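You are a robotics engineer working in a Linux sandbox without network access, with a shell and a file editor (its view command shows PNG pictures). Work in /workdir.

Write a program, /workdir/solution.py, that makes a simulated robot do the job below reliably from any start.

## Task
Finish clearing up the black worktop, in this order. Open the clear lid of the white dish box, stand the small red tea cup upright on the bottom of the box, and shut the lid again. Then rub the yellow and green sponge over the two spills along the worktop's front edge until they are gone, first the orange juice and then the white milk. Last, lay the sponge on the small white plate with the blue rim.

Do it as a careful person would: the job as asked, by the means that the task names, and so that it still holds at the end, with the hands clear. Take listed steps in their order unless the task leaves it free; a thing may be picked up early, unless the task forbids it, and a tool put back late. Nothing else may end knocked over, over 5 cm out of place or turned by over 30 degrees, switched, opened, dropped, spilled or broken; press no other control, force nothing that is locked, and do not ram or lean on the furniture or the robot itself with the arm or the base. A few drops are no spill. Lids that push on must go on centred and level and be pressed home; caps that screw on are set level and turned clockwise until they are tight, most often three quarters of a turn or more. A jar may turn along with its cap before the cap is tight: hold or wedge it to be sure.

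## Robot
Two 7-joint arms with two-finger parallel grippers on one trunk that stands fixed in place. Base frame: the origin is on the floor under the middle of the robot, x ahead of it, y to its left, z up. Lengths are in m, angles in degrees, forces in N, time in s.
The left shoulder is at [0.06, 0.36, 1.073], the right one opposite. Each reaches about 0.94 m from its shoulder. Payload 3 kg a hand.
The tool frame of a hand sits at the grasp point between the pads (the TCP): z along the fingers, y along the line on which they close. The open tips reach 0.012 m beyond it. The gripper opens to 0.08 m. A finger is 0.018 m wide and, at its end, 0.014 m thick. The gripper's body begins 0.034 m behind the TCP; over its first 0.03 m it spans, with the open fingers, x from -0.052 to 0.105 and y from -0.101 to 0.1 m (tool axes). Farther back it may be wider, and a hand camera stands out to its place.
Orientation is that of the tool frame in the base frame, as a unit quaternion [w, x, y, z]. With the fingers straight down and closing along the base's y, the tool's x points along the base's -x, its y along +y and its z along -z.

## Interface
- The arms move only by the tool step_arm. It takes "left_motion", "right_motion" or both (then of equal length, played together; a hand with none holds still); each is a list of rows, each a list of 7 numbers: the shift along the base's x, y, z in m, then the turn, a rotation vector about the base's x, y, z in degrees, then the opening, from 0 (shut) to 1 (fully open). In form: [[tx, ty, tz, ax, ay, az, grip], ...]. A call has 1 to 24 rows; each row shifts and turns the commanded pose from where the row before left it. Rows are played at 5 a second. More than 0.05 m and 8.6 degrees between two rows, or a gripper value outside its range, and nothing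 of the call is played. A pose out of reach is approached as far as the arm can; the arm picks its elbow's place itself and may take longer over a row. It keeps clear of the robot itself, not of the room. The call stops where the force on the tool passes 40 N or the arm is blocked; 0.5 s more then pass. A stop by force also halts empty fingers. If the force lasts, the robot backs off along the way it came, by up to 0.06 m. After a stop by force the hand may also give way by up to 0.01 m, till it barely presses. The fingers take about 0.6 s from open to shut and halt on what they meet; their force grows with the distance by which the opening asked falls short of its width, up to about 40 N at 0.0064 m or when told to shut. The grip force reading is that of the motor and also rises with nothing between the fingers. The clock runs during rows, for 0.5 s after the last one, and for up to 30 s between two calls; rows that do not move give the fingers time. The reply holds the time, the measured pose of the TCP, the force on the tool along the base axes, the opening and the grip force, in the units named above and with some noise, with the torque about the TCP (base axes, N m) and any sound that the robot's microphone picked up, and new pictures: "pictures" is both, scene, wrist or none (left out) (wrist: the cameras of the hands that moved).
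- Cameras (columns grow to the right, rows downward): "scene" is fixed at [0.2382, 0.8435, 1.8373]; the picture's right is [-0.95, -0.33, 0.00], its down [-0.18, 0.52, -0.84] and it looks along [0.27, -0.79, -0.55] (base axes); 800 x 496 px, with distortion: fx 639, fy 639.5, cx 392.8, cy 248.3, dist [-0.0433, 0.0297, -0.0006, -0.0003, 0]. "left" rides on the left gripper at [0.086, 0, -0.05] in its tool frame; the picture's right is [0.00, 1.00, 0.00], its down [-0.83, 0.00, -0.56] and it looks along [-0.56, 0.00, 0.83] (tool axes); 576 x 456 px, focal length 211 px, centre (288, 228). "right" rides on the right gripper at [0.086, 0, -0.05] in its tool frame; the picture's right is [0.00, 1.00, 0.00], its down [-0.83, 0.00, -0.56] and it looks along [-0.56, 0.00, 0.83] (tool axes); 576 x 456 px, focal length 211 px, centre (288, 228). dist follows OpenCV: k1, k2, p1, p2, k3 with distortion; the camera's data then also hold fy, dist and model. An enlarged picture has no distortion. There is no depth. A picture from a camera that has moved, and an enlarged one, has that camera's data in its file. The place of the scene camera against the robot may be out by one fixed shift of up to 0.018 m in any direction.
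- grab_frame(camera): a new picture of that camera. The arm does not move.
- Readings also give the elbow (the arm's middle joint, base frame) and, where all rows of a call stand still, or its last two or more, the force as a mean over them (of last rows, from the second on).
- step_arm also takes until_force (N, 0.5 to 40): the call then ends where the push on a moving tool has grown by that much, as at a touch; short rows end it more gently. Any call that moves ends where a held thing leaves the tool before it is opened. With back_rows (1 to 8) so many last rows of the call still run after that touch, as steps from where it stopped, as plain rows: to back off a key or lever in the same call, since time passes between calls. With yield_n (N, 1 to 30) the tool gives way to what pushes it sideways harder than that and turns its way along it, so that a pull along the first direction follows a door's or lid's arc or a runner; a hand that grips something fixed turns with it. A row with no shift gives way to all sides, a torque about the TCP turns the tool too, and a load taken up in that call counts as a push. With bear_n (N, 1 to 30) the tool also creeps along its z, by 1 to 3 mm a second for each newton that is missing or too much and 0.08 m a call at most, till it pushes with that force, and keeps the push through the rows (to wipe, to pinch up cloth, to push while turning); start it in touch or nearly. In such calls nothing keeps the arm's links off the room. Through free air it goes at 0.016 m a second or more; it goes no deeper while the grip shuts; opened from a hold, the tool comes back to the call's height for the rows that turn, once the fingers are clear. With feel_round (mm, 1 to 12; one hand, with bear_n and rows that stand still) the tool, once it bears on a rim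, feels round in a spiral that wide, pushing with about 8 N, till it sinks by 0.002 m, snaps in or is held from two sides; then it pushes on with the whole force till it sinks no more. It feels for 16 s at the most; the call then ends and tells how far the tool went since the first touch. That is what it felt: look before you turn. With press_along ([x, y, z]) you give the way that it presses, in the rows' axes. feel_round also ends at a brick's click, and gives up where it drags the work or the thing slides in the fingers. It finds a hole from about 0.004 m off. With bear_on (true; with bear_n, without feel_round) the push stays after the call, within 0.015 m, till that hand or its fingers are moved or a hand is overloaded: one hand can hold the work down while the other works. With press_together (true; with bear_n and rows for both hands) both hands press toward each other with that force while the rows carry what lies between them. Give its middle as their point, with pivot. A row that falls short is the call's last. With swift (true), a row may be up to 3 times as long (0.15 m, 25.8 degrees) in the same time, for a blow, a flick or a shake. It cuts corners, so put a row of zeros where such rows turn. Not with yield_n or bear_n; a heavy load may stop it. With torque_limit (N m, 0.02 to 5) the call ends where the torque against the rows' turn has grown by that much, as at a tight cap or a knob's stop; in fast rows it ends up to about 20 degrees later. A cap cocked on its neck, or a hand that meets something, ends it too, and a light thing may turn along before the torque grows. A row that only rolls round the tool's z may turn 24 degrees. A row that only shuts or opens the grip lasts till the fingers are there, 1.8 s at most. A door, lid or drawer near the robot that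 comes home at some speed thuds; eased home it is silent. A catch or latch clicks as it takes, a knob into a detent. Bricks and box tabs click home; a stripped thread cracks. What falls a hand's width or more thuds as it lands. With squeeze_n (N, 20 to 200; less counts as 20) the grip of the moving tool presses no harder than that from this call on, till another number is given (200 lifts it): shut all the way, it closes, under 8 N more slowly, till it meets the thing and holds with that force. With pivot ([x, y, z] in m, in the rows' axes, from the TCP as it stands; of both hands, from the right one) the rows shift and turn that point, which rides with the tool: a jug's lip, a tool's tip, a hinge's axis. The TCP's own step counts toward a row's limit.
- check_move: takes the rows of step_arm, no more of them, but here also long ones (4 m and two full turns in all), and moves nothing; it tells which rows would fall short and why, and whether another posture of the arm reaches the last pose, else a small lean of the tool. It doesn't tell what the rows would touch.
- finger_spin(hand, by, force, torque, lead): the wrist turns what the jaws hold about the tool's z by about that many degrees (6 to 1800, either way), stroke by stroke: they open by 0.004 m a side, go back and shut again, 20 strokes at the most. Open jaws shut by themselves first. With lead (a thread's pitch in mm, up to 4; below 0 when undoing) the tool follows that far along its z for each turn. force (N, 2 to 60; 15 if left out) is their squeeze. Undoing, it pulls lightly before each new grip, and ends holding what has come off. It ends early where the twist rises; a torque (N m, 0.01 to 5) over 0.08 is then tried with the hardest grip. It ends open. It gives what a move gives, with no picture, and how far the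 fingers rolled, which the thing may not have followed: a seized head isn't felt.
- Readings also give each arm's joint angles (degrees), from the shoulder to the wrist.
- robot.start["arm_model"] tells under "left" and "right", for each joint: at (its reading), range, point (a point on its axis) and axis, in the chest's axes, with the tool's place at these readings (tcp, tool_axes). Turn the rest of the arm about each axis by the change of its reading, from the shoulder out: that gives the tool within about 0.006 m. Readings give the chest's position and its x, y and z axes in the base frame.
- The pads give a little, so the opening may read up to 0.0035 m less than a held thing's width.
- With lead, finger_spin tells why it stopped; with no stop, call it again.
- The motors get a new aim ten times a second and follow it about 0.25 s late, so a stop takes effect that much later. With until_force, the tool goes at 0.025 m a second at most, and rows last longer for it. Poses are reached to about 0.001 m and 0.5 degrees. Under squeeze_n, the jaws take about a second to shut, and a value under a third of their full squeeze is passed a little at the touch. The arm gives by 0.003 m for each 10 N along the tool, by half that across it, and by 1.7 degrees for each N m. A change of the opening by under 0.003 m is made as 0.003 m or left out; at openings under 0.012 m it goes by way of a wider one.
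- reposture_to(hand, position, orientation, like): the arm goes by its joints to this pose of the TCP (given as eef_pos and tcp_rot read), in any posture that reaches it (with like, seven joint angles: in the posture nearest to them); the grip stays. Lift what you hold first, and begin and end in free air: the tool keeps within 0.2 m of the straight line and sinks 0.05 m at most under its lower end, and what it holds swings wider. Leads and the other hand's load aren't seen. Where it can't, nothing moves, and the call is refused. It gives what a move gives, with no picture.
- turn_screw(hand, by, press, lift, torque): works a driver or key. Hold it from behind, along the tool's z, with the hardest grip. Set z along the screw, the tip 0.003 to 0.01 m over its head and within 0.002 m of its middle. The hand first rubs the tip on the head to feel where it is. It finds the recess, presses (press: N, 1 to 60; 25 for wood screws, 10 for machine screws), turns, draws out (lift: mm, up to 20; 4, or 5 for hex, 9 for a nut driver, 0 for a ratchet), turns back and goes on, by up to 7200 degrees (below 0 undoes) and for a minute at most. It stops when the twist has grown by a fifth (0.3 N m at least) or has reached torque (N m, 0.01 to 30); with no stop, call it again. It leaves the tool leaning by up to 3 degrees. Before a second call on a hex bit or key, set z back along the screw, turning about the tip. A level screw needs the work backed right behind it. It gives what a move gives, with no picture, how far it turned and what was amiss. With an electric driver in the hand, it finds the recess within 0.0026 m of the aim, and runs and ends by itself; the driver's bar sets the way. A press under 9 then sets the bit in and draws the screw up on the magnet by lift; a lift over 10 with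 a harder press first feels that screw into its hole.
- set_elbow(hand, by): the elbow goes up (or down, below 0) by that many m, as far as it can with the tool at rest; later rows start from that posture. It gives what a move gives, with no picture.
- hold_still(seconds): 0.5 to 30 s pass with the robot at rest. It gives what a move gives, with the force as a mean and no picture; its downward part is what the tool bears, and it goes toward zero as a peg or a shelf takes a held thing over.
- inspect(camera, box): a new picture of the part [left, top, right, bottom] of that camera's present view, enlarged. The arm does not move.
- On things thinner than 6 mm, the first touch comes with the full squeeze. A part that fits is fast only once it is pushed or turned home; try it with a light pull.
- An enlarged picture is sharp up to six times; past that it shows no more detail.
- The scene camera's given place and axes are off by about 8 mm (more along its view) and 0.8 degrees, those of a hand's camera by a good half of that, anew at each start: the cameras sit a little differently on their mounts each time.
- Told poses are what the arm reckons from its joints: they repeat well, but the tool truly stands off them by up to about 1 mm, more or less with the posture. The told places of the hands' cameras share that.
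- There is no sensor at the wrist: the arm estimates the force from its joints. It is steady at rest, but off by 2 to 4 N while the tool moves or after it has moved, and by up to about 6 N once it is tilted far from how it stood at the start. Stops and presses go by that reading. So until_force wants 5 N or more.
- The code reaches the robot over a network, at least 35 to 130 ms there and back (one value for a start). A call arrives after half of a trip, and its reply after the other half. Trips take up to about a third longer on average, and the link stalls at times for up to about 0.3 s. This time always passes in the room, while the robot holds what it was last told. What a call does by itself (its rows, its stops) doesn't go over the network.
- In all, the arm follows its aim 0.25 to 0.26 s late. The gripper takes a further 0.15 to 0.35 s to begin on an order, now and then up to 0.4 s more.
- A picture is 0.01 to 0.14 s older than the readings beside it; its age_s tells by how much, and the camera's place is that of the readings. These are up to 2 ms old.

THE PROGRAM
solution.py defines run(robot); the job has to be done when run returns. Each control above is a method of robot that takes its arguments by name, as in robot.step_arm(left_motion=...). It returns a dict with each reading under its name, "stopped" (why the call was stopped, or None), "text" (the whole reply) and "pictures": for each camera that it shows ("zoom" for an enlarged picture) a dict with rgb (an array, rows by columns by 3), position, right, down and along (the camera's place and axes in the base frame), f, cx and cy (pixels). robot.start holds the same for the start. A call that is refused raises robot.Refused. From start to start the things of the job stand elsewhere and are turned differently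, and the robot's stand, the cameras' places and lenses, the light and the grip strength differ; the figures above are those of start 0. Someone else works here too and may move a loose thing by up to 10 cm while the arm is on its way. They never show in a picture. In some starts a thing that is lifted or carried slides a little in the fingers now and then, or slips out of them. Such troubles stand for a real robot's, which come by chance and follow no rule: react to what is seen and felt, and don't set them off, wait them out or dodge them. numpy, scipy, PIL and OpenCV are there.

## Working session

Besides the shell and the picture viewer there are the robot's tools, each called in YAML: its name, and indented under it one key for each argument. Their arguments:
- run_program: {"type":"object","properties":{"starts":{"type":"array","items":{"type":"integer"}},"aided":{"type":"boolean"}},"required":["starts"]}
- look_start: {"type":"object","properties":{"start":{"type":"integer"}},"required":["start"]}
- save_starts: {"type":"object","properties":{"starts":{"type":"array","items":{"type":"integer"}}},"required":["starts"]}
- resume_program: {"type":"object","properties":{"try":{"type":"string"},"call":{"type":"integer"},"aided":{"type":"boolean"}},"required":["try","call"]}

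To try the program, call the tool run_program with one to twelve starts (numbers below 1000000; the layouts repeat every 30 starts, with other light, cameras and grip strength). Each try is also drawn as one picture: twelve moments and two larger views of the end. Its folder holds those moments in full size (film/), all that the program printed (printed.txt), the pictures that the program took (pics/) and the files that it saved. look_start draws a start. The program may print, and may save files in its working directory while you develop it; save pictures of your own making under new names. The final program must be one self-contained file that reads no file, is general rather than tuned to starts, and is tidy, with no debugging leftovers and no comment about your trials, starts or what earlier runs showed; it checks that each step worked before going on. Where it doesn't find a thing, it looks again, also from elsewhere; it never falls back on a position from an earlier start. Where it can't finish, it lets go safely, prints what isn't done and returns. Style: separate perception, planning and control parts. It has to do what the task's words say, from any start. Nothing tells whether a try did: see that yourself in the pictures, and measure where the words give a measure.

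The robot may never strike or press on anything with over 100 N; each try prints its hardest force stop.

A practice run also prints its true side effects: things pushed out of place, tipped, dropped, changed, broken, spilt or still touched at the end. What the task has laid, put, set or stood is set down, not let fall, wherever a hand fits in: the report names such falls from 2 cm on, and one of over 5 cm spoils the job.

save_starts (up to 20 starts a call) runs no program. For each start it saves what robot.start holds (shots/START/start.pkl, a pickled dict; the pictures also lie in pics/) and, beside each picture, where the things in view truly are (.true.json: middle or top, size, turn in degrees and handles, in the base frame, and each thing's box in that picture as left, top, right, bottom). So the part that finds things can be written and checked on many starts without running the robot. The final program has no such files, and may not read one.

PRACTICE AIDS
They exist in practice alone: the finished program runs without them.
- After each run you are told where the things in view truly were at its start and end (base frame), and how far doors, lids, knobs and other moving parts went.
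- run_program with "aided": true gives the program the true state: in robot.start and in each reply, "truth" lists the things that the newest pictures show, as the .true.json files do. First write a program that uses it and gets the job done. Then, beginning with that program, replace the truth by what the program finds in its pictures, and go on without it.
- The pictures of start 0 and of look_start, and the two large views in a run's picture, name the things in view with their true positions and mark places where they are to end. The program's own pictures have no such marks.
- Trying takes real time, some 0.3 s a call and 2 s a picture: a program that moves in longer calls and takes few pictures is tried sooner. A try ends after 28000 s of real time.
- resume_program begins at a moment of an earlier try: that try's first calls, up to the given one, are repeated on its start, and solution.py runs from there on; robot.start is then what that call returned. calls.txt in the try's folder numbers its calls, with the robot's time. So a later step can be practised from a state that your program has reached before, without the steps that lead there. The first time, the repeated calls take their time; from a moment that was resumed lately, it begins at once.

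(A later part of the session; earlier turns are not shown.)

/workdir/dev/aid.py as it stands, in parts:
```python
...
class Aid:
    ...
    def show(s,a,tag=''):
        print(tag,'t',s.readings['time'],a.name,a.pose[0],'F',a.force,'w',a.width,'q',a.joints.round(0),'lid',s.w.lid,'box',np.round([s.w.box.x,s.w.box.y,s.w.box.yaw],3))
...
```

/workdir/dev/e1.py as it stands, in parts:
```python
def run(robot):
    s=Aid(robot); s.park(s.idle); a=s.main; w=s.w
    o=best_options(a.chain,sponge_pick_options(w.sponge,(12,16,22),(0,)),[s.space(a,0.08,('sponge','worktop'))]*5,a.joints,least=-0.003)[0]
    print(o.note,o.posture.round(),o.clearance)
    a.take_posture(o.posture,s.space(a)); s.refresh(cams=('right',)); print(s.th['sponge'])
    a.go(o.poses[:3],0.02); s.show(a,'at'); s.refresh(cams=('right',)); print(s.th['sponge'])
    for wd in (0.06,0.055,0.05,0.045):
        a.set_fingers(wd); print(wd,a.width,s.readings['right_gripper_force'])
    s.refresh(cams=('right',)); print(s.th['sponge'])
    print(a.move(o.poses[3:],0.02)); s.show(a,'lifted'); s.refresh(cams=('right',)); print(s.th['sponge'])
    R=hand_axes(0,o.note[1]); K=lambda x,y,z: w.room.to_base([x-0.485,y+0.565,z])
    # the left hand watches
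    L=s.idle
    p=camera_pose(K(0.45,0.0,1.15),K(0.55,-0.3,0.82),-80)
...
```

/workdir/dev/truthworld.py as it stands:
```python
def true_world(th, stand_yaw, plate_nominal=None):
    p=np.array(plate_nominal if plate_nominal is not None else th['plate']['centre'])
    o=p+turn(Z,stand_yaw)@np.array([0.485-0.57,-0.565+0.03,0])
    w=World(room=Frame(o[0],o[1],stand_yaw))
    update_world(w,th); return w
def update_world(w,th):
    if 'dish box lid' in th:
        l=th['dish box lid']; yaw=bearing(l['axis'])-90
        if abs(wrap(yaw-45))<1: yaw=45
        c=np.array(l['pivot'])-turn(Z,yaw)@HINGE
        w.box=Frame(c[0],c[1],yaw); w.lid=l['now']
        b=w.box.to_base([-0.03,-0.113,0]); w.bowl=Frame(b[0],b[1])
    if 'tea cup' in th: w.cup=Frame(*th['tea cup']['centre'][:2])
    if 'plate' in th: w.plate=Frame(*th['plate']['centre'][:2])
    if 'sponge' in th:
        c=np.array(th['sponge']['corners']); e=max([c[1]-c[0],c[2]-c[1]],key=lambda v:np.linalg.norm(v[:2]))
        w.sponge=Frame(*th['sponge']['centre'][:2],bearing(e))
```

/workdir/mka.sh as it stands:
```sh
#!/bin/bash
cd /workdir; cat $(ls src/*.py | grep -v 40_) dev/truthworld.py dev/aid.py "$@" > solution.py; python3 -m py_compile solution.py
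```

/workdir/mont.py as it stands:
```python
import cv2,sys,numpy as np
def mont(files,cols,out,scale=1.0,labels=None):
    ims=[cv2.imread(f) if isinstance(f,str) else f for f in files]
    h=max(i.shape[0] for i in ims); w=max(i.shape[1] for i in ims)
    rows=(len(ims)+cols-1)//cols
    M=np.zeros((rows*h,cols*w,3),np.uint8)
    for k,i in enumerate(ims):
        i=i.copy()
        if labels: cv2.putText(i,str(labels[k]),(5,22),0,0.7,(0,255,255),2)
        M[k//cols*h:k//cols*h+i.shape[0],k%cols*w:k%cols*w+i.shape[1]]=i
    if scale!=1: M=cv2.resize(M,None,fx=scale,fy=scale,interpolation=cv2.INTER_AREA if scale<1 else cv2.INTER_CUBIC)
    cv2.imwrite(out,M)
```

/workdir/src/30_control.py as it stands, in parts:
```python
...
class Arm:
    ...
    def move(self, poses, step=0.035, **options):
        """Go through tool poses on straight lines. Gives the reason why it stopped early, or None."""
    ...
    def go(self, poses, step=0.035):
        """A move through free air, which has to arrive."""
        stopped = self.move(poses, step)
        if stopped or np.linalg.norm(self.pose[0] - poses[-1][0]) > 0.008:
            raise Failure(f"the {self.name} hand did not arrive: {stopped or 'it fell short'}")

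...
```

View /workdir/v/a.png

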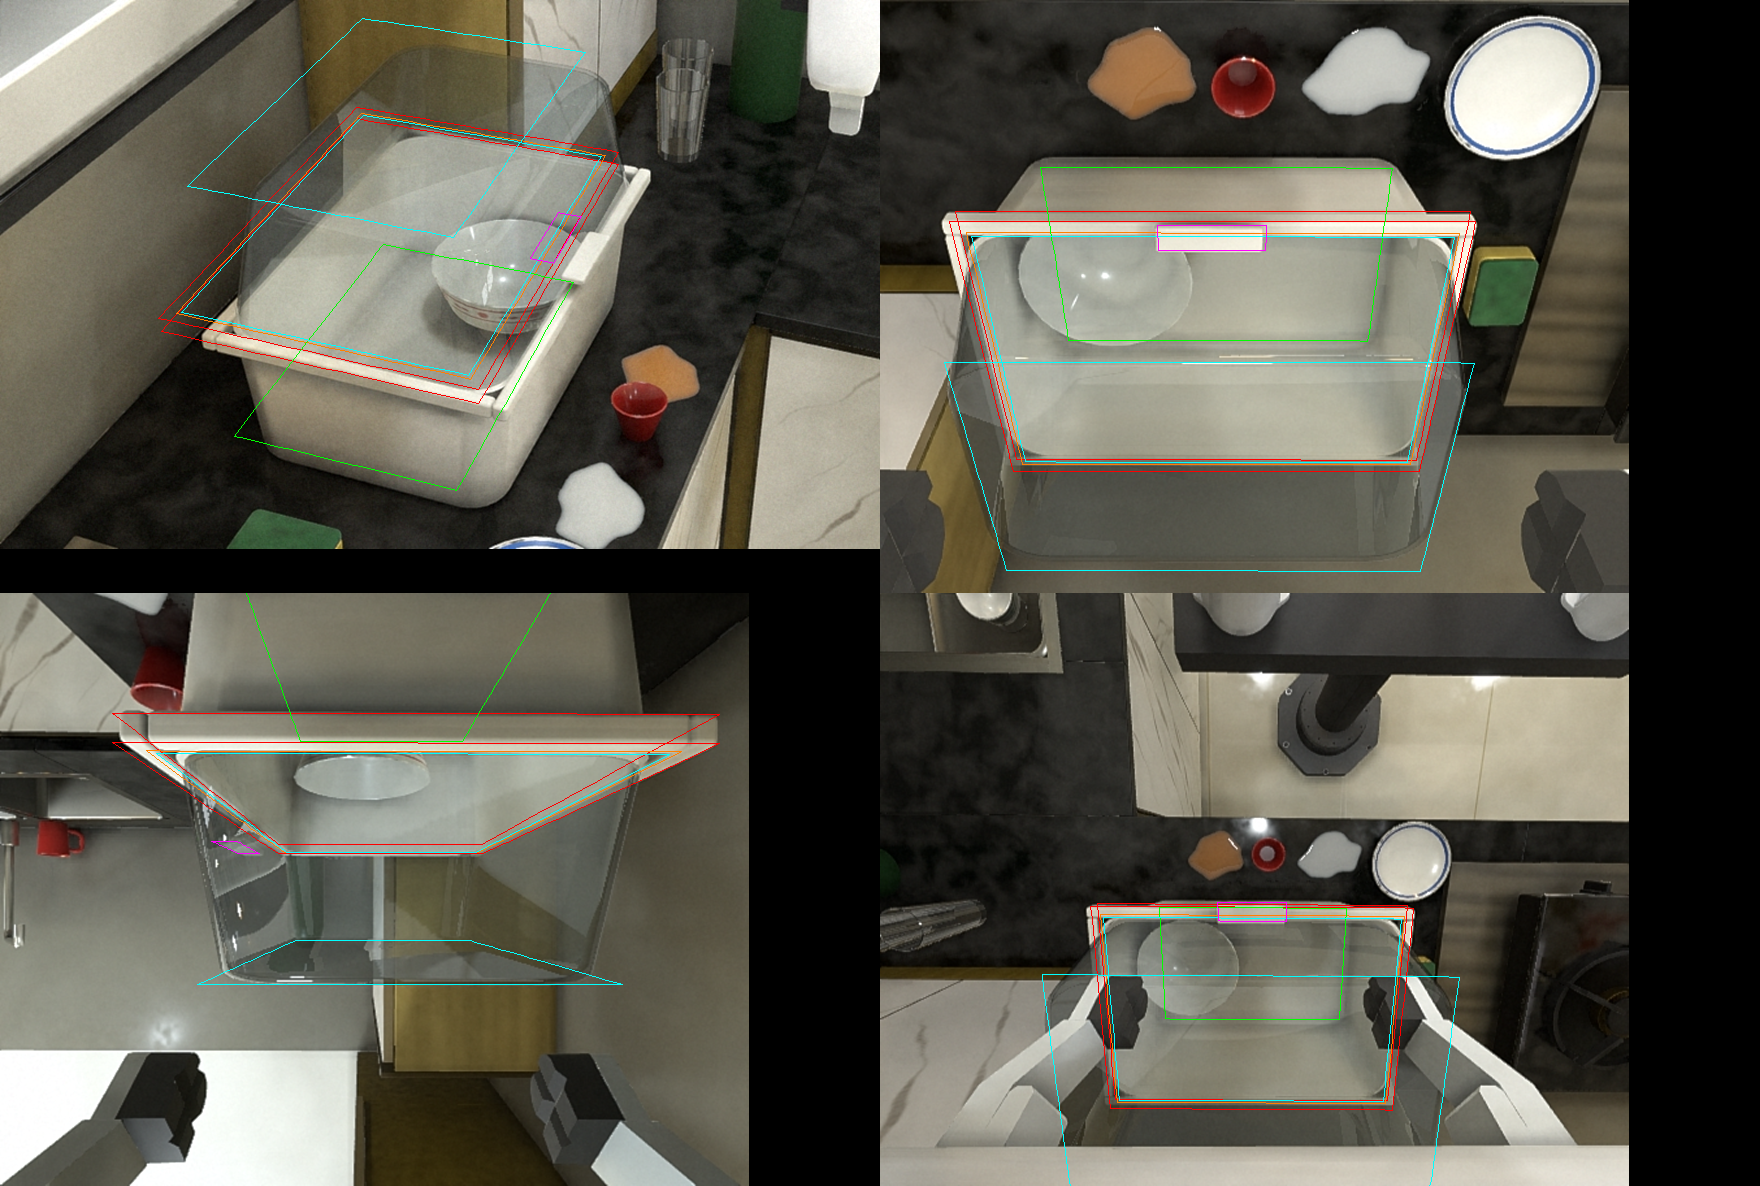

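```bash
cd /workdir; python3 - <<'E'
s=open('dev/e1.py').read()
s=s.replace("a.go(o.poses[:3],0.02); s.show(a,'at')","print(o.poses[2][0]); a.move(o.poses[:3],0.02); print(s.readings['text']); s.show(a,'at')")
open('dev/e1.py','w').write(s)
E
./mka.sh dev/e1.py
```

```text
(no output)
```

run_program:
  starts: [20]
  aided: true

```text
start 20: the program crashed; ended at 25 s after 18 calls; force stops 0; side effects: sponge is still touched; picture: runs/010_start20/film.png
truly, at the start (base frame, m): dish box lid middle [0.737, -0.285, 1.081], turned to -0.0 degrees (shut 0.0, open 80.0); tea cup middle [0.475, -0.477, 0.842], turned 178.0 degrees; dish box top [0.74, -0.285, 0.825], turned -90.0 degrees; sponge middle [0.675, 0.053, 0.836]; plate middle [0.52, 0.02, 0.831], turned -90.0 degrees
truly, at the end (base frame, m): dish box lid middle [0.737, -0.285, 1.081], turned to -0.0 degrees (shut 0.0, open 80.0); tea cup middle [0.475, -0.477, 0.842], turned 178.0 degrees; dish box top [0.74, -0.285, 0.825], turned -90.0 degrees; sponge middle [0.515, 0.026, 0.914]; plate middle [0.52, 0.02, 0.831], turned -90.0 degrees; gas hob right knob middle [0.565, 0.335, 0.88], turned to 0.0 degrees (shut 0.0, open 160.0); dish box middle [0.74, -0.285, 0.904], turned -90.0 degrees
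truly, parts that move: dish box lid turns from 0 (shut) to 80 (open) degrees: -0 at the start, -0 to -0 on the way, -0 at the end; gas hob right knob turns from 0 (shut) to 160 (open) degrees: 0 at the start, 0 to 0 on the way, 0 at the end
s': [[0.725, 0.033, 0.823], [0.713, 0.091, 0.823], [0.625, 0.073, 0.849], [0.637, 0.015, 0.823]], 'top_z': 0.852}
[0.675 0.053 0.84 ]
time: 12.8
left_eef_pos: [0.3216, 0.4056, 1.4357]
left_tcp_rot: [0.0, 0.001, 1.0, 0.002]
left_force: [0.1, -0.9, 0.4]
left_torque: [0.06, 0.06, 0.12]
left_gripper_width: 0.08
left_gripper_force: 0.1
left_joint angles: [-9.4, -34.9, -0.1, 94.9, -0.3, 120.0, -9.8]
left_elbow: [-0.051, 0.342, 1.3791]
right_eef_pos: [0.6754, 0.0532, 0.8484]
right_tcp_rot: [0.004, 0.989, 0.105, -0.102]
right_force: [-5.2, -4.8, 15.6]
right_torque: [0.77, 0.14, 0.23]
right_gripper_width: 0.0794
right_gripper_force: 0.0
right_joint angles: [32.1, 58.9, 1.0, 57.7, 4.0, 74.1, -160.9]
right_elbow: [0.324, -0.1921, 1.1651]
right joints allow a turn about the tool's z of: [290.0, -50.0]
chest position: [-0.0003, -0.0001, 1.0731]
chest axes: [[1.0, -0.0001, 0.0005], [0.0001, 1.0, 0.0001], [-0.0005, -0.0001, 1.0]]
at t 12.8 right [0.6754 0.0532 0.8484] F [-5.2 -4.8 15.6] w 0.0794 q [  32.   59.    1.   58.    4.   74. -161.] lid -0.0 box [ 0.74  -0.285  0.   ]
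{'name': 'sponge', 'centre': [0.675, 0.053, 0.836], 'corners': [[0.725, 0.033, 0.823], [0.713, 0.091, 0.823], [0.625, 0.073, 0.849], [0.637, 0.015, 0.823]], 'top_z': 0.852}
0.06 0.0602 1.5
0.055 0.055 3.0
0.05 0.0496 4.3
0.045 0.0454 5.5
{'name': 'sponge', 'centre': [0.674, 0.059, 0.837], 'corners': [[0.723, 0.038, 0.824], [0.71, 0.098, 0.824], [0.625, 0.08, 0.824], [0.638, 0.02, 0.824]], 'top_z': 0.853}
None
lifted t 20.2 right [0.6812 0.0537 0.9084] F [ 0.3 -0.6 -1.2] w 0.0454 q [  32.   57.    1.   52.    3.   82. -159.] lid -0.0 box [ 0.74  -0.285  0.   ]
{'name': 'sponge', 'centre': [0.68, 0.054, 0.894], 'corners': [[0.729, 0.031, 0.882], [0.718, 0.092, 0.906], [0.631, 0.075, 0.881], [0.644, 0.014, 0.883]], 'top_z': 0.913}
Traceback (most recent call last):
  File "solution.py", line 729, in run
    a.go([(K(0.62,0.02,0.93),o.poses[0][1]),(K(0.53,-0.05,0.93),R),(K(0.53,-0.40,0.93),R)]); s.show(a,'over')
    ~~~~^^^^^^^^^^^^^^^^^^^^^^^^^^^^^^^^^^^^^^^^^^^^^^^^^^^^^^^^^^^^^^^^^^^^^^^^^^^^^^^^^^^
  File "solution.py", line 618, in go
    raise Failure(f"the {self.name} hand did not arrive: {stopped or 'it fell short'}")
<run_path>.Failure: the right hand did not arrive: it fell short
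```

```bash
cd /workdir; R=$(ls -d runs/*|tail -1); grep -v -e None$ -e ^left -e ^chest $R/printed.txt | cut -c1-170 | head -30
```

```text
(0, 12, 0) [  33.   57.   -0.   52.    5.   82. -160.] 0.006848667681217193
{'name': 'sponge', 'centre': [0.675, 0.053, 0.836], 'corners': [[0.725, 0.033, 0.823], [0.713, 0.091, 0.823], [0.625, 0.073, 0.849], [0.637, 0.015, 0.823]], 'top_z': 0.85
[0.675 0.053 0.84 ]
time: 12.8
right_eef_pos: [0.6754, 0.0532, 0.8484]
right_tcp_rot: [0.004, 0.989, 0.105, -0.102]
right_force: [-5.2, -4.8, 15.6]
right_torque: [0.77, 0.14, 0.23]
right_gripper_width: 0.0794
right_gripper_force: 0.0
right_joint angles: [32.1, 58.9, 1.0, 57.7, 4.0, 74.1, -160.9]
right_elbow: [0.324, -0.1921, 1.1651]
right joints allow a turn about the tool's z of: [290.0, -50.0]
at t 12.8 right [0.6754 0.0532 0.8484] F [-5.2 -4.8 15.6] w 0.0794 q [  32.   59.    1.   58.    4.   74. -161.] lid -0.0 box [ 0.74  -0.285  0.   ]
{'name': 'sponge', 'centre': [0.675, 0.053, 0.836], 'corners': [[0.725, 0.033, 0.823], [0.713, 0.091, 0.823], [0.625, 0.073, 0.849], [0.637, 0.015, 0.823]], 'top_z': 0.85
0.06 0.0602 1.5
0.055 0.055 3.0
0.05 0.0496 4.3
0.045 0.0454 5.5
{'name': 'sponge', 'centre': [0.674, 0.059, 0.837], 'corners': [[0.723, 0.038, 0.824], [0.71, 0.098, 0.824], [0.625, 0.08, 0.824], [0.638, 0.02, 0.824]], 'top_z': 0.853}
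lifted t 20.2 right [0.6812 0.0537 0.9084] F [ 0.3 -0.6 -1.2] w 0.0454 q [  32.   57.    1.   52.    3.   82. -159.] lid -0.0 box [ 0.74  -0.285  0.   ]
{'name': 'sponge', 'centre': [0.68, 0.054, 0.894], 'corners': [[0.729, 0.031, 0.882], [0.718, 0.092, 0.906], [0.631, 0.075, 0.881], [0.644, 0.014, 0.883]], 'top_z': 0.913
Traceback (most recent call last):
  File "solution.py", line 729, in run
    a.go([(K(0.62,0.02,0.93),o.poses[0][1]),(K(0.53,-0.05,0.93),R),(K(0.53,-0.40,0.93),R)]); s.show(a,'over')
    ~~~~^^^^^^^^^^^^^^^^^^^^^^^^^^^^^^^^^^^^^^^^^^^^^^^^^^^^^^^^^^^^^^^^^^^^^^^^^^^^^^^^^^^
```

```bash
cd /workdir; R=runs/010_start20; ls $R/pics | grep png | tr '\n' ' '; python3 -c "
from mont import *
import glob
r=sorted(glob.glob('$R/pics/*right.png'))
f=r[1:4]
mont(f,3,'v/a.png',1,[x.split('/')[-1][:3] for x in f])
" && echo ok
```

```text
000_left.png 000_right.png 000_scene.png 009_right.png 011_right.png 017_right.png 019_right.png ok
```

View /workdir/v/a.png

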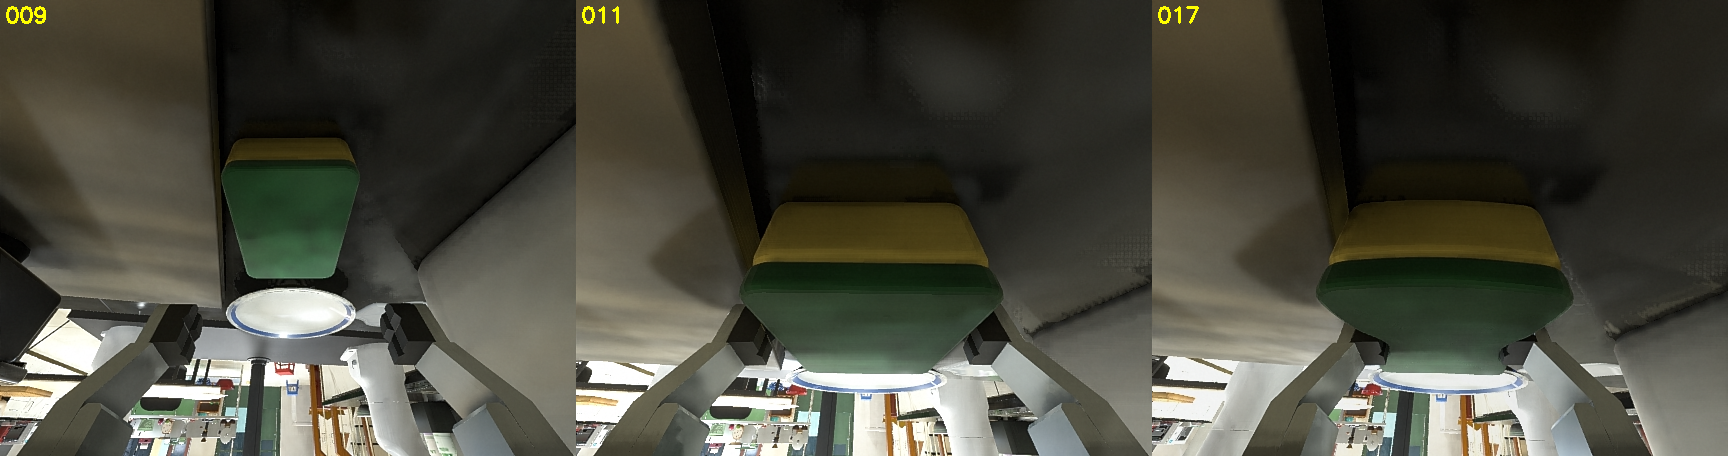

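```bash
cd /workdir && ls && wc -l src/* dev/* && cat src/00_head.py src/20_planning.py
```

```text
__pycache__
dev
geo.py
last.sh
mk.sh
mka.sh
mont.py
off.py
pics
runs
shots
solution.py
src
start0
summ.py
t1.py
t2.py
v
    137 src/00_head.py
    299 src/20_planning.py
    113 src/25_motions.py
    100 src/30_control.py
      0 dev/__pycache__
     47 dev/aid.py
     67 dev/base.py
     30 dev/e1.py
     35 dev/elbow.pkl
     16 dev/fit.py
    111 dev/hand.pkl
     18 dev/hv.py
     13 dev/kin0.py
     17 dev/truthworld.py
   1003 totalwc: dev/__pycache__: Is a directory
```

```bash
cd /workdir && cat src/25_motions.py src/30_control.py dev/aid.py dev/truthworld.py dev/e1.py mka.sh off.py geo.py mont.py last.sh
```

```text
# ======================================================================================
# Planning: the tool paths of the single steps
# ======================================================================================

def camera_pose(eye, target, yaw):
    """Tool pose that puts the hand's camera at `eye` and pitches it toward a target along the bearing `yaw`."""
    sight = target - eye
    axes = hand_axes(yaw, np.degrees(np.arctan2(sight @ turn(Z, yaw)[:, 0], -sight[2])) - CAMERA_LEAN)
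    return eye - axes @ CAMERA_PLACE, axes


# The two shut fingertips, as points in the tool frame; their front edges are rounded.
FINGERTIPS = np.array([(sx * x, sy * 0.013, z) for sx in (-1, 1) for sy in (-1, 1)
                       for x, z in [(0.006, 0.0105), (0.008, 0.0095)] + [(0.0087, z) for z in np.arange(0.008, -0.03, -0.001)]])
TAB_EDGE = TAB_MIDDLE[0] - TAB_HALF[0]


def tab_pose(box, angle, axes, side, depth, gap=0.0, along=0.0):
    """Tool pose in which the shut fingertips lie `depth` behind the tab's edge, under it (side -1) or on it (+1)."""
    tips = FINGERTIPS @ (turn(Y, -angle) @ box.axes.T @ axes).T
    x = TAB_EDGE + depth - tips[:, 0].max()
    engaged = tips[tips[:, 0] + x >= TAB_EDGE + min(0.001, depth - 0.006)]
    z = TAB_MIDDLE[2] + side * (TAB_HALF[2] + gap) - side * (side * engaged[:, 2]).min()
    return box.to_base(on_lid([x, along, z], angle)), axes


def lid_angles(start, end):
    return np.linspace(start, end, int(np.ceil(abs(end - start) / 6)) + 1)


def lid_poses(box, start, end, style):
    """Tool poses that swing the lid: clear of the tab, at the tab, along the arc, and clear of it again."""
    side = 1 if end < start else -1
    (yaw_shut, pitch_shut), (yaw_open, pitch_open), along = style

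    def pose(angle, depth, gap=0.0):
        part = angle / 80
        axes = hand_axes(box.yaw + yaw_shut + (yaw_open - yaw_shut) * part, pitch_shut + (pitch_open - pitch_shut) * part)
        return tab_pose(box, angle, axes, side, depth, gap, along)

    def depth_at(angle):
        return np.interp(angle, (0, 5), (0.009, 0.020)) if side < 0 else 0.020

    def backed(pose, by):
        return pose[0] - by * pose[1][:, 2], pose[1]

    ready = pose(start, depth_at(start), 0.012)
    free = pose(end, depth_at(end), 0.008)
    return ([backed(ready, 0.06), ready] + [pose(a, depth_at(a)) for a in lid_angles(start, end)]
            + [free, backed(free, 0.06)])


def lid_options(box, start, end):
    styles = itertools.product(itertools.product((-16, -8, 0, 8, 16), (42, 50, 60, 70)),
                               itertools.product((-25, 0, 25), (56, 64, 74)), (0.0,))
    return [Option(lid_poses(box, start, end, style), abs(style[0][0]) / 40 + abs(style[1][0]) / 60
                   + max(0, 55 - style[0][1]) / 25, style)
            for style in styles]


def raised(pose, by):
    return pose[0] + by * Z, pose[1]


def withdrawn(pose, by):
    """The pose drawn back along the fingers."""
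    return pose[0] - by * pose[1][:, 2], pose[1]


CUP_GRIP_Z = TOP + 0.031
CARRY_Z = RIM_Z + 0.06


def load_spheres(points, radius, axes):
    """Spheres in the tool frame for a held thing whose points are given from the TCP in base axes."""
    return np.c_[np.asarray(points) @ axes, np.full(len(points), radius)]


def cup_pick_options(cup, box, yaws, pitches):
    """Poses over the cup, round it, and lifted clear of the box's rim."""
    options = []
    for yaw, pitch in itertools.product(yaws, pitches):
        grip = at_height(cup.origin, CUP_GRIP_Z), hand_axes(yaw, pitch)
        over = withdrawn(raised(grip, 0.04), 0.04)
        local = box.to_local(over[0])
        local[0] = np.sign(local[0]) * max(abs(local[0]), RIM_HALF[0] + 0.075)
        high = box.to_base(at_height(local, CARRY_Z)), grip[1]
        options.append(Option([over, raised(grip, 0.03), grip, raised(grip, 0.03), over, high], pitch / 40, (yaw, pitch)))
    return options


def cup_place_options(box, pitch, spots, yaws):
    """Poses over a spot of the box's bottom, down on it, and up again."""
    options = []
    for spot, yaw in itertools.product(spots, yaws):
        down = box.to_base(at_height(spot, CUP_GRIP_Z + BOX_FLOOR - TOP)), hand_axes(box.yaw + yaw, pitch)
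        over = at_height(down[0], CARRY_Z), down[1]
        options.append(Option([over, down, over], 0.0, (spot, yaw)))
    return options


SPONGE_GRIP_Z = TOP + 0.020


def sponge_pick_options(sponge, pitches, rolls):
    options = []
    for flip, pitch, roll in itertools.product((0, 180), pitches, rolls):
        grip = at_height(sponge.origin, SPONGE_GRIP_Z), hand_axes(sponge.yaw + flip, pitch, roll)
        over = withdrawn(raised(grip, 0.04), 0.03)
        options.append(Option([over, raised(grip, 0.03), grip, raised(grip, 0.03), over], pitch / 40, (flip, pitch, roll)))
    return options


# ======================================================================================
# Control
# ======================================================================================

MAX_ROWS = 24


class Arm:
    """One arm: its readings, and the moves that it makes."""

    def __init__(self, robot, name, readings):
        self.robot, self.name, self.readings = robot, name, readings
        self.chain = Chain(robot.start["arm_model"][name], np.array(robot.start["chest position"]))
        self.grip = 1.0
        self.aim = self.pose
        self.rng = np.random.default_rng(0)

    def _read(self, key):
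        return np.array(self.readings[f"{self.name}_{key}"], float)

    @property
    def pose(self):
        return self._read("eef_pos"), Rotation.from_quat(np.roll(self._read("tcp_rot"), -1)).as_matrix()

    @property
    def joints(self):
        return self._read("joint angles")

    @property
    def force(self):
        return self._read("force")

    @property
    def width(self):
        return float(self._read("gripper_width"))

    def spheres(self):
        centres, radii = self.chain.spheres(self.joints, self.width)
        return centres[0, FINGERS.stop + 18:], radii[FINGERS.stop + 18:]

    def _note(self, reply):
        self.readings.update(reply)
        if reply["stopped"]:
            self.aim = self.pose
        return reply["stopped"]

    def _play(self, rows, **options):
        for first in range(0, len(rows), MAX_ROWS):
            stopped = self._note(self.robot.step_arm(**{f"{self.name}_motion": rows[first:first + MAX_ROWS]}, **options))
            if stopped:
                return stopped
        return None

    def move(self, poses, step=0.035, **options):
        """Go through tool poses on straight lines. Gives the reason why it stopped early, or None."""
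        rows = []
        for place, axes in poses:
            shift, twist = place - self.aim[0], turn_between(self.aim[1], axes)
            count = int(np.ceil(max(np.linalg.norm(shift) / step, np.linalg.norm(twist) / 8.0, 0.5)))
            rows += [[*map(float, shift / count), *map(float, twist / count), self.grip]] * count
            self.aim = place, axes
        return self._play(rows, **options)

    def go(self, poses, step=0.035):
        """A move through free air, which has to arrive."""
        stopped = self.move(poses, step)
        if stopped or np.linalg.norm(self.pose[0] - poses[-1][0]) > 0.008:
            raise Failure(f"the {self.name} hand did not arrive: {stopped or 'it fell short'}")

    def set_fingers(self, width, **options):
        self.grip = float(np.clip(width / MAX_OPENING, 0, 1))
        self._play([[0.0] * 6 + [self.grip]] * 2, **options)

    def take_posture(self, goal, space):
        """Go by the joints to a posture, round whatever is in the way."""
        for _ in range(3):
            route = joint_route(self.chain, space, self.joints, goal, self.rng)
            if route is None:
                continue
            try:
                for via in route:
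                    start = self.joints
                    count = int(np.ceil(np.abs(via - start).max() / 50 + 1e-6))
                    for t in np.arange(1, count + 1) / count:
                        self._reposture(start + (via - start) * t)
                return
            except self.robot.Refused as refusal:
                print(refusal)
        raise Failure(f"the {self.name} arm found no free way")

    def _reposture(self, posture):
        place, axes = self.chain.pose(posture)
        stopped = self._note(self.robot.reposture_to(
            hand=self.name, position=place.tolist(), like=posture.tolist(),
            orientation=np.roll(Rotation.from_matrix(axes).as_quat(), 1).tolist()))
        self.aim = self.pose
        if stopped:
            raise Failure(f"the {self.name} arm was stopped: {stopped}")

import pickle, time as _time
class Aid:
    def __init__(s,robot):
        s.robot=robot; s.readings=dict(robot.start); s.arms={h:Arm(robot,h,s.readings) for h in HANDS}
        s.th={t['name']:t for t in robot.start['truth']}
        if 'plate' not in s.th or 'dish box lid' not in s.th: s.refresh(False)
        yaw=45 if s.th['dish box lid']['axis'][0]<-0.5 else 0
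        s.w=true_world(s.th,yaw); s.main=s.arms['left' if yaw else 'right']; s.idle=s.arms['right' if yaw else 'left']
    def refresh(s,upd=True,cams=('scene','left','right')):
        for c in cams:
            r=s.robot.grab_frame(camera=c); s.th.update({t['name']:t for t in r['truth']})
        if upd: update_world(s.w,s.th)
    def other(s,a): return s.arms['left' if a.name=='right' else 'right']
    def space(s,a,opening=0.08,touch=(),**ch): return Space(replace(s.w,**ch),s.other(a).spheres(),opening,touch)
    def show(s,a,tag=''):
        print(tag,'t',s.readings['time'],a.name,a.pose[0],'F',a.force,'w',a.width,'q',a.joints.round(0),'lid',s.w.lid,'box',np.round([s.w.box.x,s.w.box.y,s.w.box.yaw],3))
    def park(s,a):
        a.take_posture(np.array([-10,-35,0,95,0,120,-10.]),s.space(a))
    def lid(s,end):
        a=s.main; st=s.w.lid
        a.set_fingers(0)
        ang=[st,st]+list(lid_angles(st,end))+[end,end]
        r=best_options(a.chain,lid_options(s.w.box,st,end),[s.space(a,0,('lid','rim'),lid=x) for x in ang],a.joints,least=-0.003)
        o=r[0]; print('lid plan',o.note,o.posture.round(),o.clearance,o.cost)
        a.take_posture(o.posture,s.space(a,0)); s.show(a,'ready')
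        a.go(o.poses[:2],0.02)
        P=o.poses[2:-2]
        for i in range(0,len(P),3):
            print(a.move(P[i:i+3],0.012)); s.refresh(cams=('scene',)); s.show(a,'arc')
        a.go(o.poses[-2:],0.02); s.refresh(); s.show(a,'done'); print('predicted',o.final.round())
    def cup(s):
        a=s.main; w=s.w
        a.set_fingers(0.08)
        sp=[s.space(a,0.08,('cup',))]*3+[s.space(a,0.055,cup=None)]*3
        o=best_options(a.chain,cup_pick_options(w.cup,w.box,w.room.yaw+np.arange(-60,61,15),(8,15,22)),sp,a.joints)[0]
        print('cup plan',o.note,o.posture.round(),o.clearance,o.cost)
        a.take_posture(o.posture,s.space(a)); s.refresh(); print(s.th['tea cup'])
        a.go(o.poses[:3],0.02); s.show(a,'at cup'); s.refresh(cams=(a.name,))
        a.set_fingers(0,squeeze_n=20); s.show(a,'gripped'); s.refresh(cams=(a.name,)); print(s.th['tea cup'])
        print(a.move(o.poses[3:],0.02)); s.show(a,'lifted'); s.refresh(cams=(a.name,)); print(s.th['tea cup'])
        spots=list(itertools.product((0,0.02,0.04,0.06),(0.06,0.075,0.09,0.11)))
        p=best_options(a.chain,cup_place_options(w.box,o.note[1],spots,np.arange(-90,91,15)),[s.space(a,0.08,('worktop',),cup=None)]*3,a.joints,reposture=False)[0]
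        print('place plan',p.note,p.clearance,p.cost)
        print(a.move(p.poses[:1],0.03)); s.show(a,'over'); s.refresh(cams=(a.name,)); print(s.th['tea cup'])
        print(a.move([raised(p.poses[1],0.02)],0.03)); s.show(a,'low')
        print(a.move([raised(p.poses[1],-0.004)],0.003,until_force=5)); s.show(a,'down'); s.refresh(); print(s.th['tea cup'])
        a.set_fingers(0.08); a.go(p.poses[2:]); s.refresh(); print(s.th['tea cup'])
def true_world(th, stand_yaw, plate_nominal=None):
    p=np.array(plate_nominal if plate_nominal is not None else th['plate']['centre'])
    o=p+turn(Z,stand_yaw)@np.array([0.485-0.57,-0.565+0.03,0])
    w=World(room=Frame(o[0],o[1],stand_yaw))
    update_world(w,th); return w
def update_world(w,th):
    if 'dish box lid' in th:
        l=th['dish box lid']; yaw=bearing(l['axis'])-90
        if abs(wrap(yaw-45))<1: yaw=45
        c=np.array(l['pivot'])-turn(Z,yaw)@HINGE
        w.box=Frame(c[0],c[1],yaw); w.lid=l['now']
        b=w.box.to_base([-0.03,-0.113,0]); w.bowl=Frame(b[0],b[1])
    if 'tea cup' in th: w.cup=Frame(*th['tea cup']['centre'][:2])
    if 'plate' in th: w.plate=Frame(*th['plate']['centre'][:2])
    if 'sponge' in th:
        c=np.array(th['sponge']['corners']); e=max([c[1]-c[0],c[2]-c[1]],key=lambda v:np.linalg.norm(v[:2]))
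        w.sponge=Frame(*th['sponge']['centre'][:2],bearing(e))
def run(robot):
    s=Aid(robot); s.park(s.idle); a=s.main; w=s.w
    o=best_options(a.chain,sponge_pick_options(w.sponge,(12,16,22),(0,)),[s.space(a,0.08,('sponge','worktop'))]*5,a.joints,least=-0.003)[0]
    print(o.note,o.posture.round(),o.clearance)
    a.take_posture(o.posture,s.space(a)); s.refresh(cams=('right',)); print(s.th['sponge'])
    print(o.poses[2][0]); a.move(o.poses[:3],0.02); print(s.readings['text']); s.show(a,'at'); s.refresh(cams=('right',)); print(s.th['sponge'])
    for wd in (0.06,0.055,0.05,0.045):
        a.set_fingers(wd); print(wd,a.width,s.readings['right_gripper_force'])
    s.refresh(cams=('right',)); print(s.th['sponge'])
    print(a.move(o.poses[3:],0.02)); s.show(a,'lifted'); s.refresh(cams=('right',)); print(s.th['sponge'])
    R=hand_axes(0,o.note[1]); K=lambda x,y,z: w.room.to_base([x-0.485,y+0.565,z])
    # the left hand watches
    L=s.idle
    p=camera_pose(K(0.45,0.0,1.15),K(0.55,-0.3,0.82),-80)
    ol=best_options(L.chain,[Option([p])],[s.space(L)],L.joints,least=-0.05)
    a.go([(K(0.62,0.02,0.93),o.poses[0][1]),(K(0.53,-0.05,0.93),R),(K(0.53,-0.40,0.93),R)]); s.show(a,'over')
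    L.take_posture(ol[0].posture,s.space(L))
    def look(tag):
        s.refresh(cams=('right',)); r=robot.inspect(camera='left',box=[200,160,376,300]); s.show(a,tag); print(s.th['sponge'], s.readings['right_gripper_force'])
    look('before')
    a.go([(K(0.55,-0.40,0.855),R)])
    print(a.move([(K(0.55,-0.40,0.825),R)],0.004,until_force=5)); look('touch')
    z=a.aim[0][2]
    a.go([(K(0.53,-0.40,0.93),R)]); look('after touch')
    a.go([(K(0.55,-0.40,z+0.003),R)])
    print(a.move([(K(0.55,-0.40,z+0.003),R)]*5+[(K(0.55,-0.43,z+0.003),R)],0.01,bear_n=6)); print(s.readings['text'][:100]); look('stroke'); a.aim=a.pose
    a.go([(K(0.53,-0.40,0.93),R)]); look('after stroke')
    a.go([(K(0.55,-0.40,z+0.003),R)])
    print(a.move([(K(0.55,-0.40,z+0.003),R)]*3+[(K(0.55,y,z+0.003),R) for y in (-0.43,-0.37,-0.43,-0.37)],0.015,bear_n=6)); look('strokes'); a.aim=a.pose
    a.go([(K(0.53,-0.40,0.93),R)]); look('after strokes')
#!/bin/bash
cd /workdir; cat $(ls src/*.py | grep -v 40_) dev/truthworld.py dev/aid.py "$@" > solution.py; python3 -m py_compile solution.py
"""offline helpers: load the solution's parts and a start"""
import glob,pickle,json,time
for _f in sorted(glob.glob('/workdir/src/*.py')): exec(compile(open(_f).read(),_f,'exec'))
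exec(open('/workdir/dev/truthworld.py').read())
from mont import mont
np.set_printoptions(precision=3,suppress=True,linewidth=200)
def truth(s):
    th={}
    for c in ['scene','right','left']:
        for t in json.load(open(f'/workdir/shots/{s}/pics/000_{c}.true.json'))['things']: th.setdefault(t['name'],t)
    return th
def start(s): return pickle.load(open(f'/workdir/shots/{s}/start.pkl','rb'))
def tworld(s): return true_world(truth(s),45 if s%30 in (3,8,19,21) else 0,[0.52,0.02,0.831] if s%30==27 else None)
def chains(st): return {h:Chain(st['arm_model'][h],np.array(st['chest position'])) for h in HANDS}
def loadpic(f):
    p=json.load(open(f[:-3]+'json')); p={k:(np.array(v) if isinstance(v,list) else v) for k,v in p.items()}
    p['rgb']=cv2.imread(f)[:,:,::-1].copy(); return p
def parked(ch,h):
    c,r=ch[h].spheres(np.array([-10,-35,0,95,0,120,-10.]),0.08); return c[0,22:],r[22:]
import sys; sys.path.insert(0,'/workdir/dev')
from base import *
import json
def truth(s):
    th={}
    for c in ['scene','right','left']:
        for t in json.load(open(f'/workdir/shots/{s}/pics/000_{c}.true.json'))['things']: th.setdefault(t['name'],t)
    return th
def start(s): return pickle.load(open(f'/workdir/shots/{s}/start.pkl','rb'))
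def toK(s):
    """R,t with K = R@base+t ; K = start 0's base frame"""
    th=truth(s); p=np.array(th['plate']['centre'])
    if s%30==27: p=np.array([0.52,0.02,0.831])
    R=rot(Z,-45) if s%30 in (3,8,19,21) else np.eye(3)
    return R,np.array([0.57,-0.03,0.831])-R@p
def ray(pic,uv):
    K=np.array([[pic['f'],0,pic['cx']],[0,pic.get('fy',pic['f']),pic['cy']],[0,0,1]])
    x,y=cv2.undistortPoints(np.array([[uv]],float),K,np.array(pic.get('dist',np.zeros(5)),float))[0,0]
    d=x*np.array(pic['right'])+y*np.array(pic['down'])+np.array(pic['along']); return d/np.linalg.norm(d)
def tri(obs):
    A=np.zeros((3,3));b=np.zeros(3);L=[]
    for s,c,uv in obs:
        pic=start(s)['pictures'][c]; R,t=toK(s); o=R@pic['position']+t; d=R@ray(pic,uv)
        M=np.eye(3)-np.outer(d,d); A+=M; b+=M@o; L.append((M,o))
    P=np.linalg.solve(A,b); return P.round(3),[round(float(np.linalg.norm(M@(P-o))),3) for M,o in L]
def plane(s,c,uv,z):
    pic=start(s)['pictures'][c]; R,t=toK(s); o=R@pic['position']+t; d=R@ray(pic,uv); return (o+d*(z-o[2])/d[2]).round(3)
def loadpic(f):
    p=json.load(open(f[:-3]+'json')); p={k:(np.array(v) if isinstance(v,list) else v) for k,v in p.items()}
    p['rgb']=cv2.imread(f)[:,:,::-1].copy(); return p
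import cv2,sys,numpy as np
def mont(files,cols,out,scale=1.0,labels=None):
    ims=[cv2.imread(f) if isinstance(f,str) else f for f in files]
    h=max(i.shape[0] for i in ims); w=max(i.shape[1] for i in ims)
    rows=(len(ims)+cols-1)//cols
    M=np.zeros((rows*h,cols*w,3),np.uint8)
    for k,i in enumerate(ims):
        i=i.copy()
        if labels: cv2.putText(i,str(labels[k]),(5,22),0,0.7,(0,255,255),2)
        M[k//cols*h:k//cols*h+i.shape[0],k%cols*w:k%cols*w+i.shape[1]]=i
    if scale!=1: M=cv2.resize(M,None,fx=scale,fy=scale,interpolation=cv2.INTER_AREA if scale<1 else cv2.INTER_CUBIC)
    cv2.imwrite(out,M)
#!/bin/bash
cd /workdir; R=$(ls -d runs/*|tail -1); python3 -c "
from mont import *
import glob
f=sorted(glob.glob('$R/pics/*${1:-zoom}*.png')); print(f)
mont(f,${2:-3},'v/a.png',${3:-1},[x.split('/')[-1][:3] for x in f])
"
```

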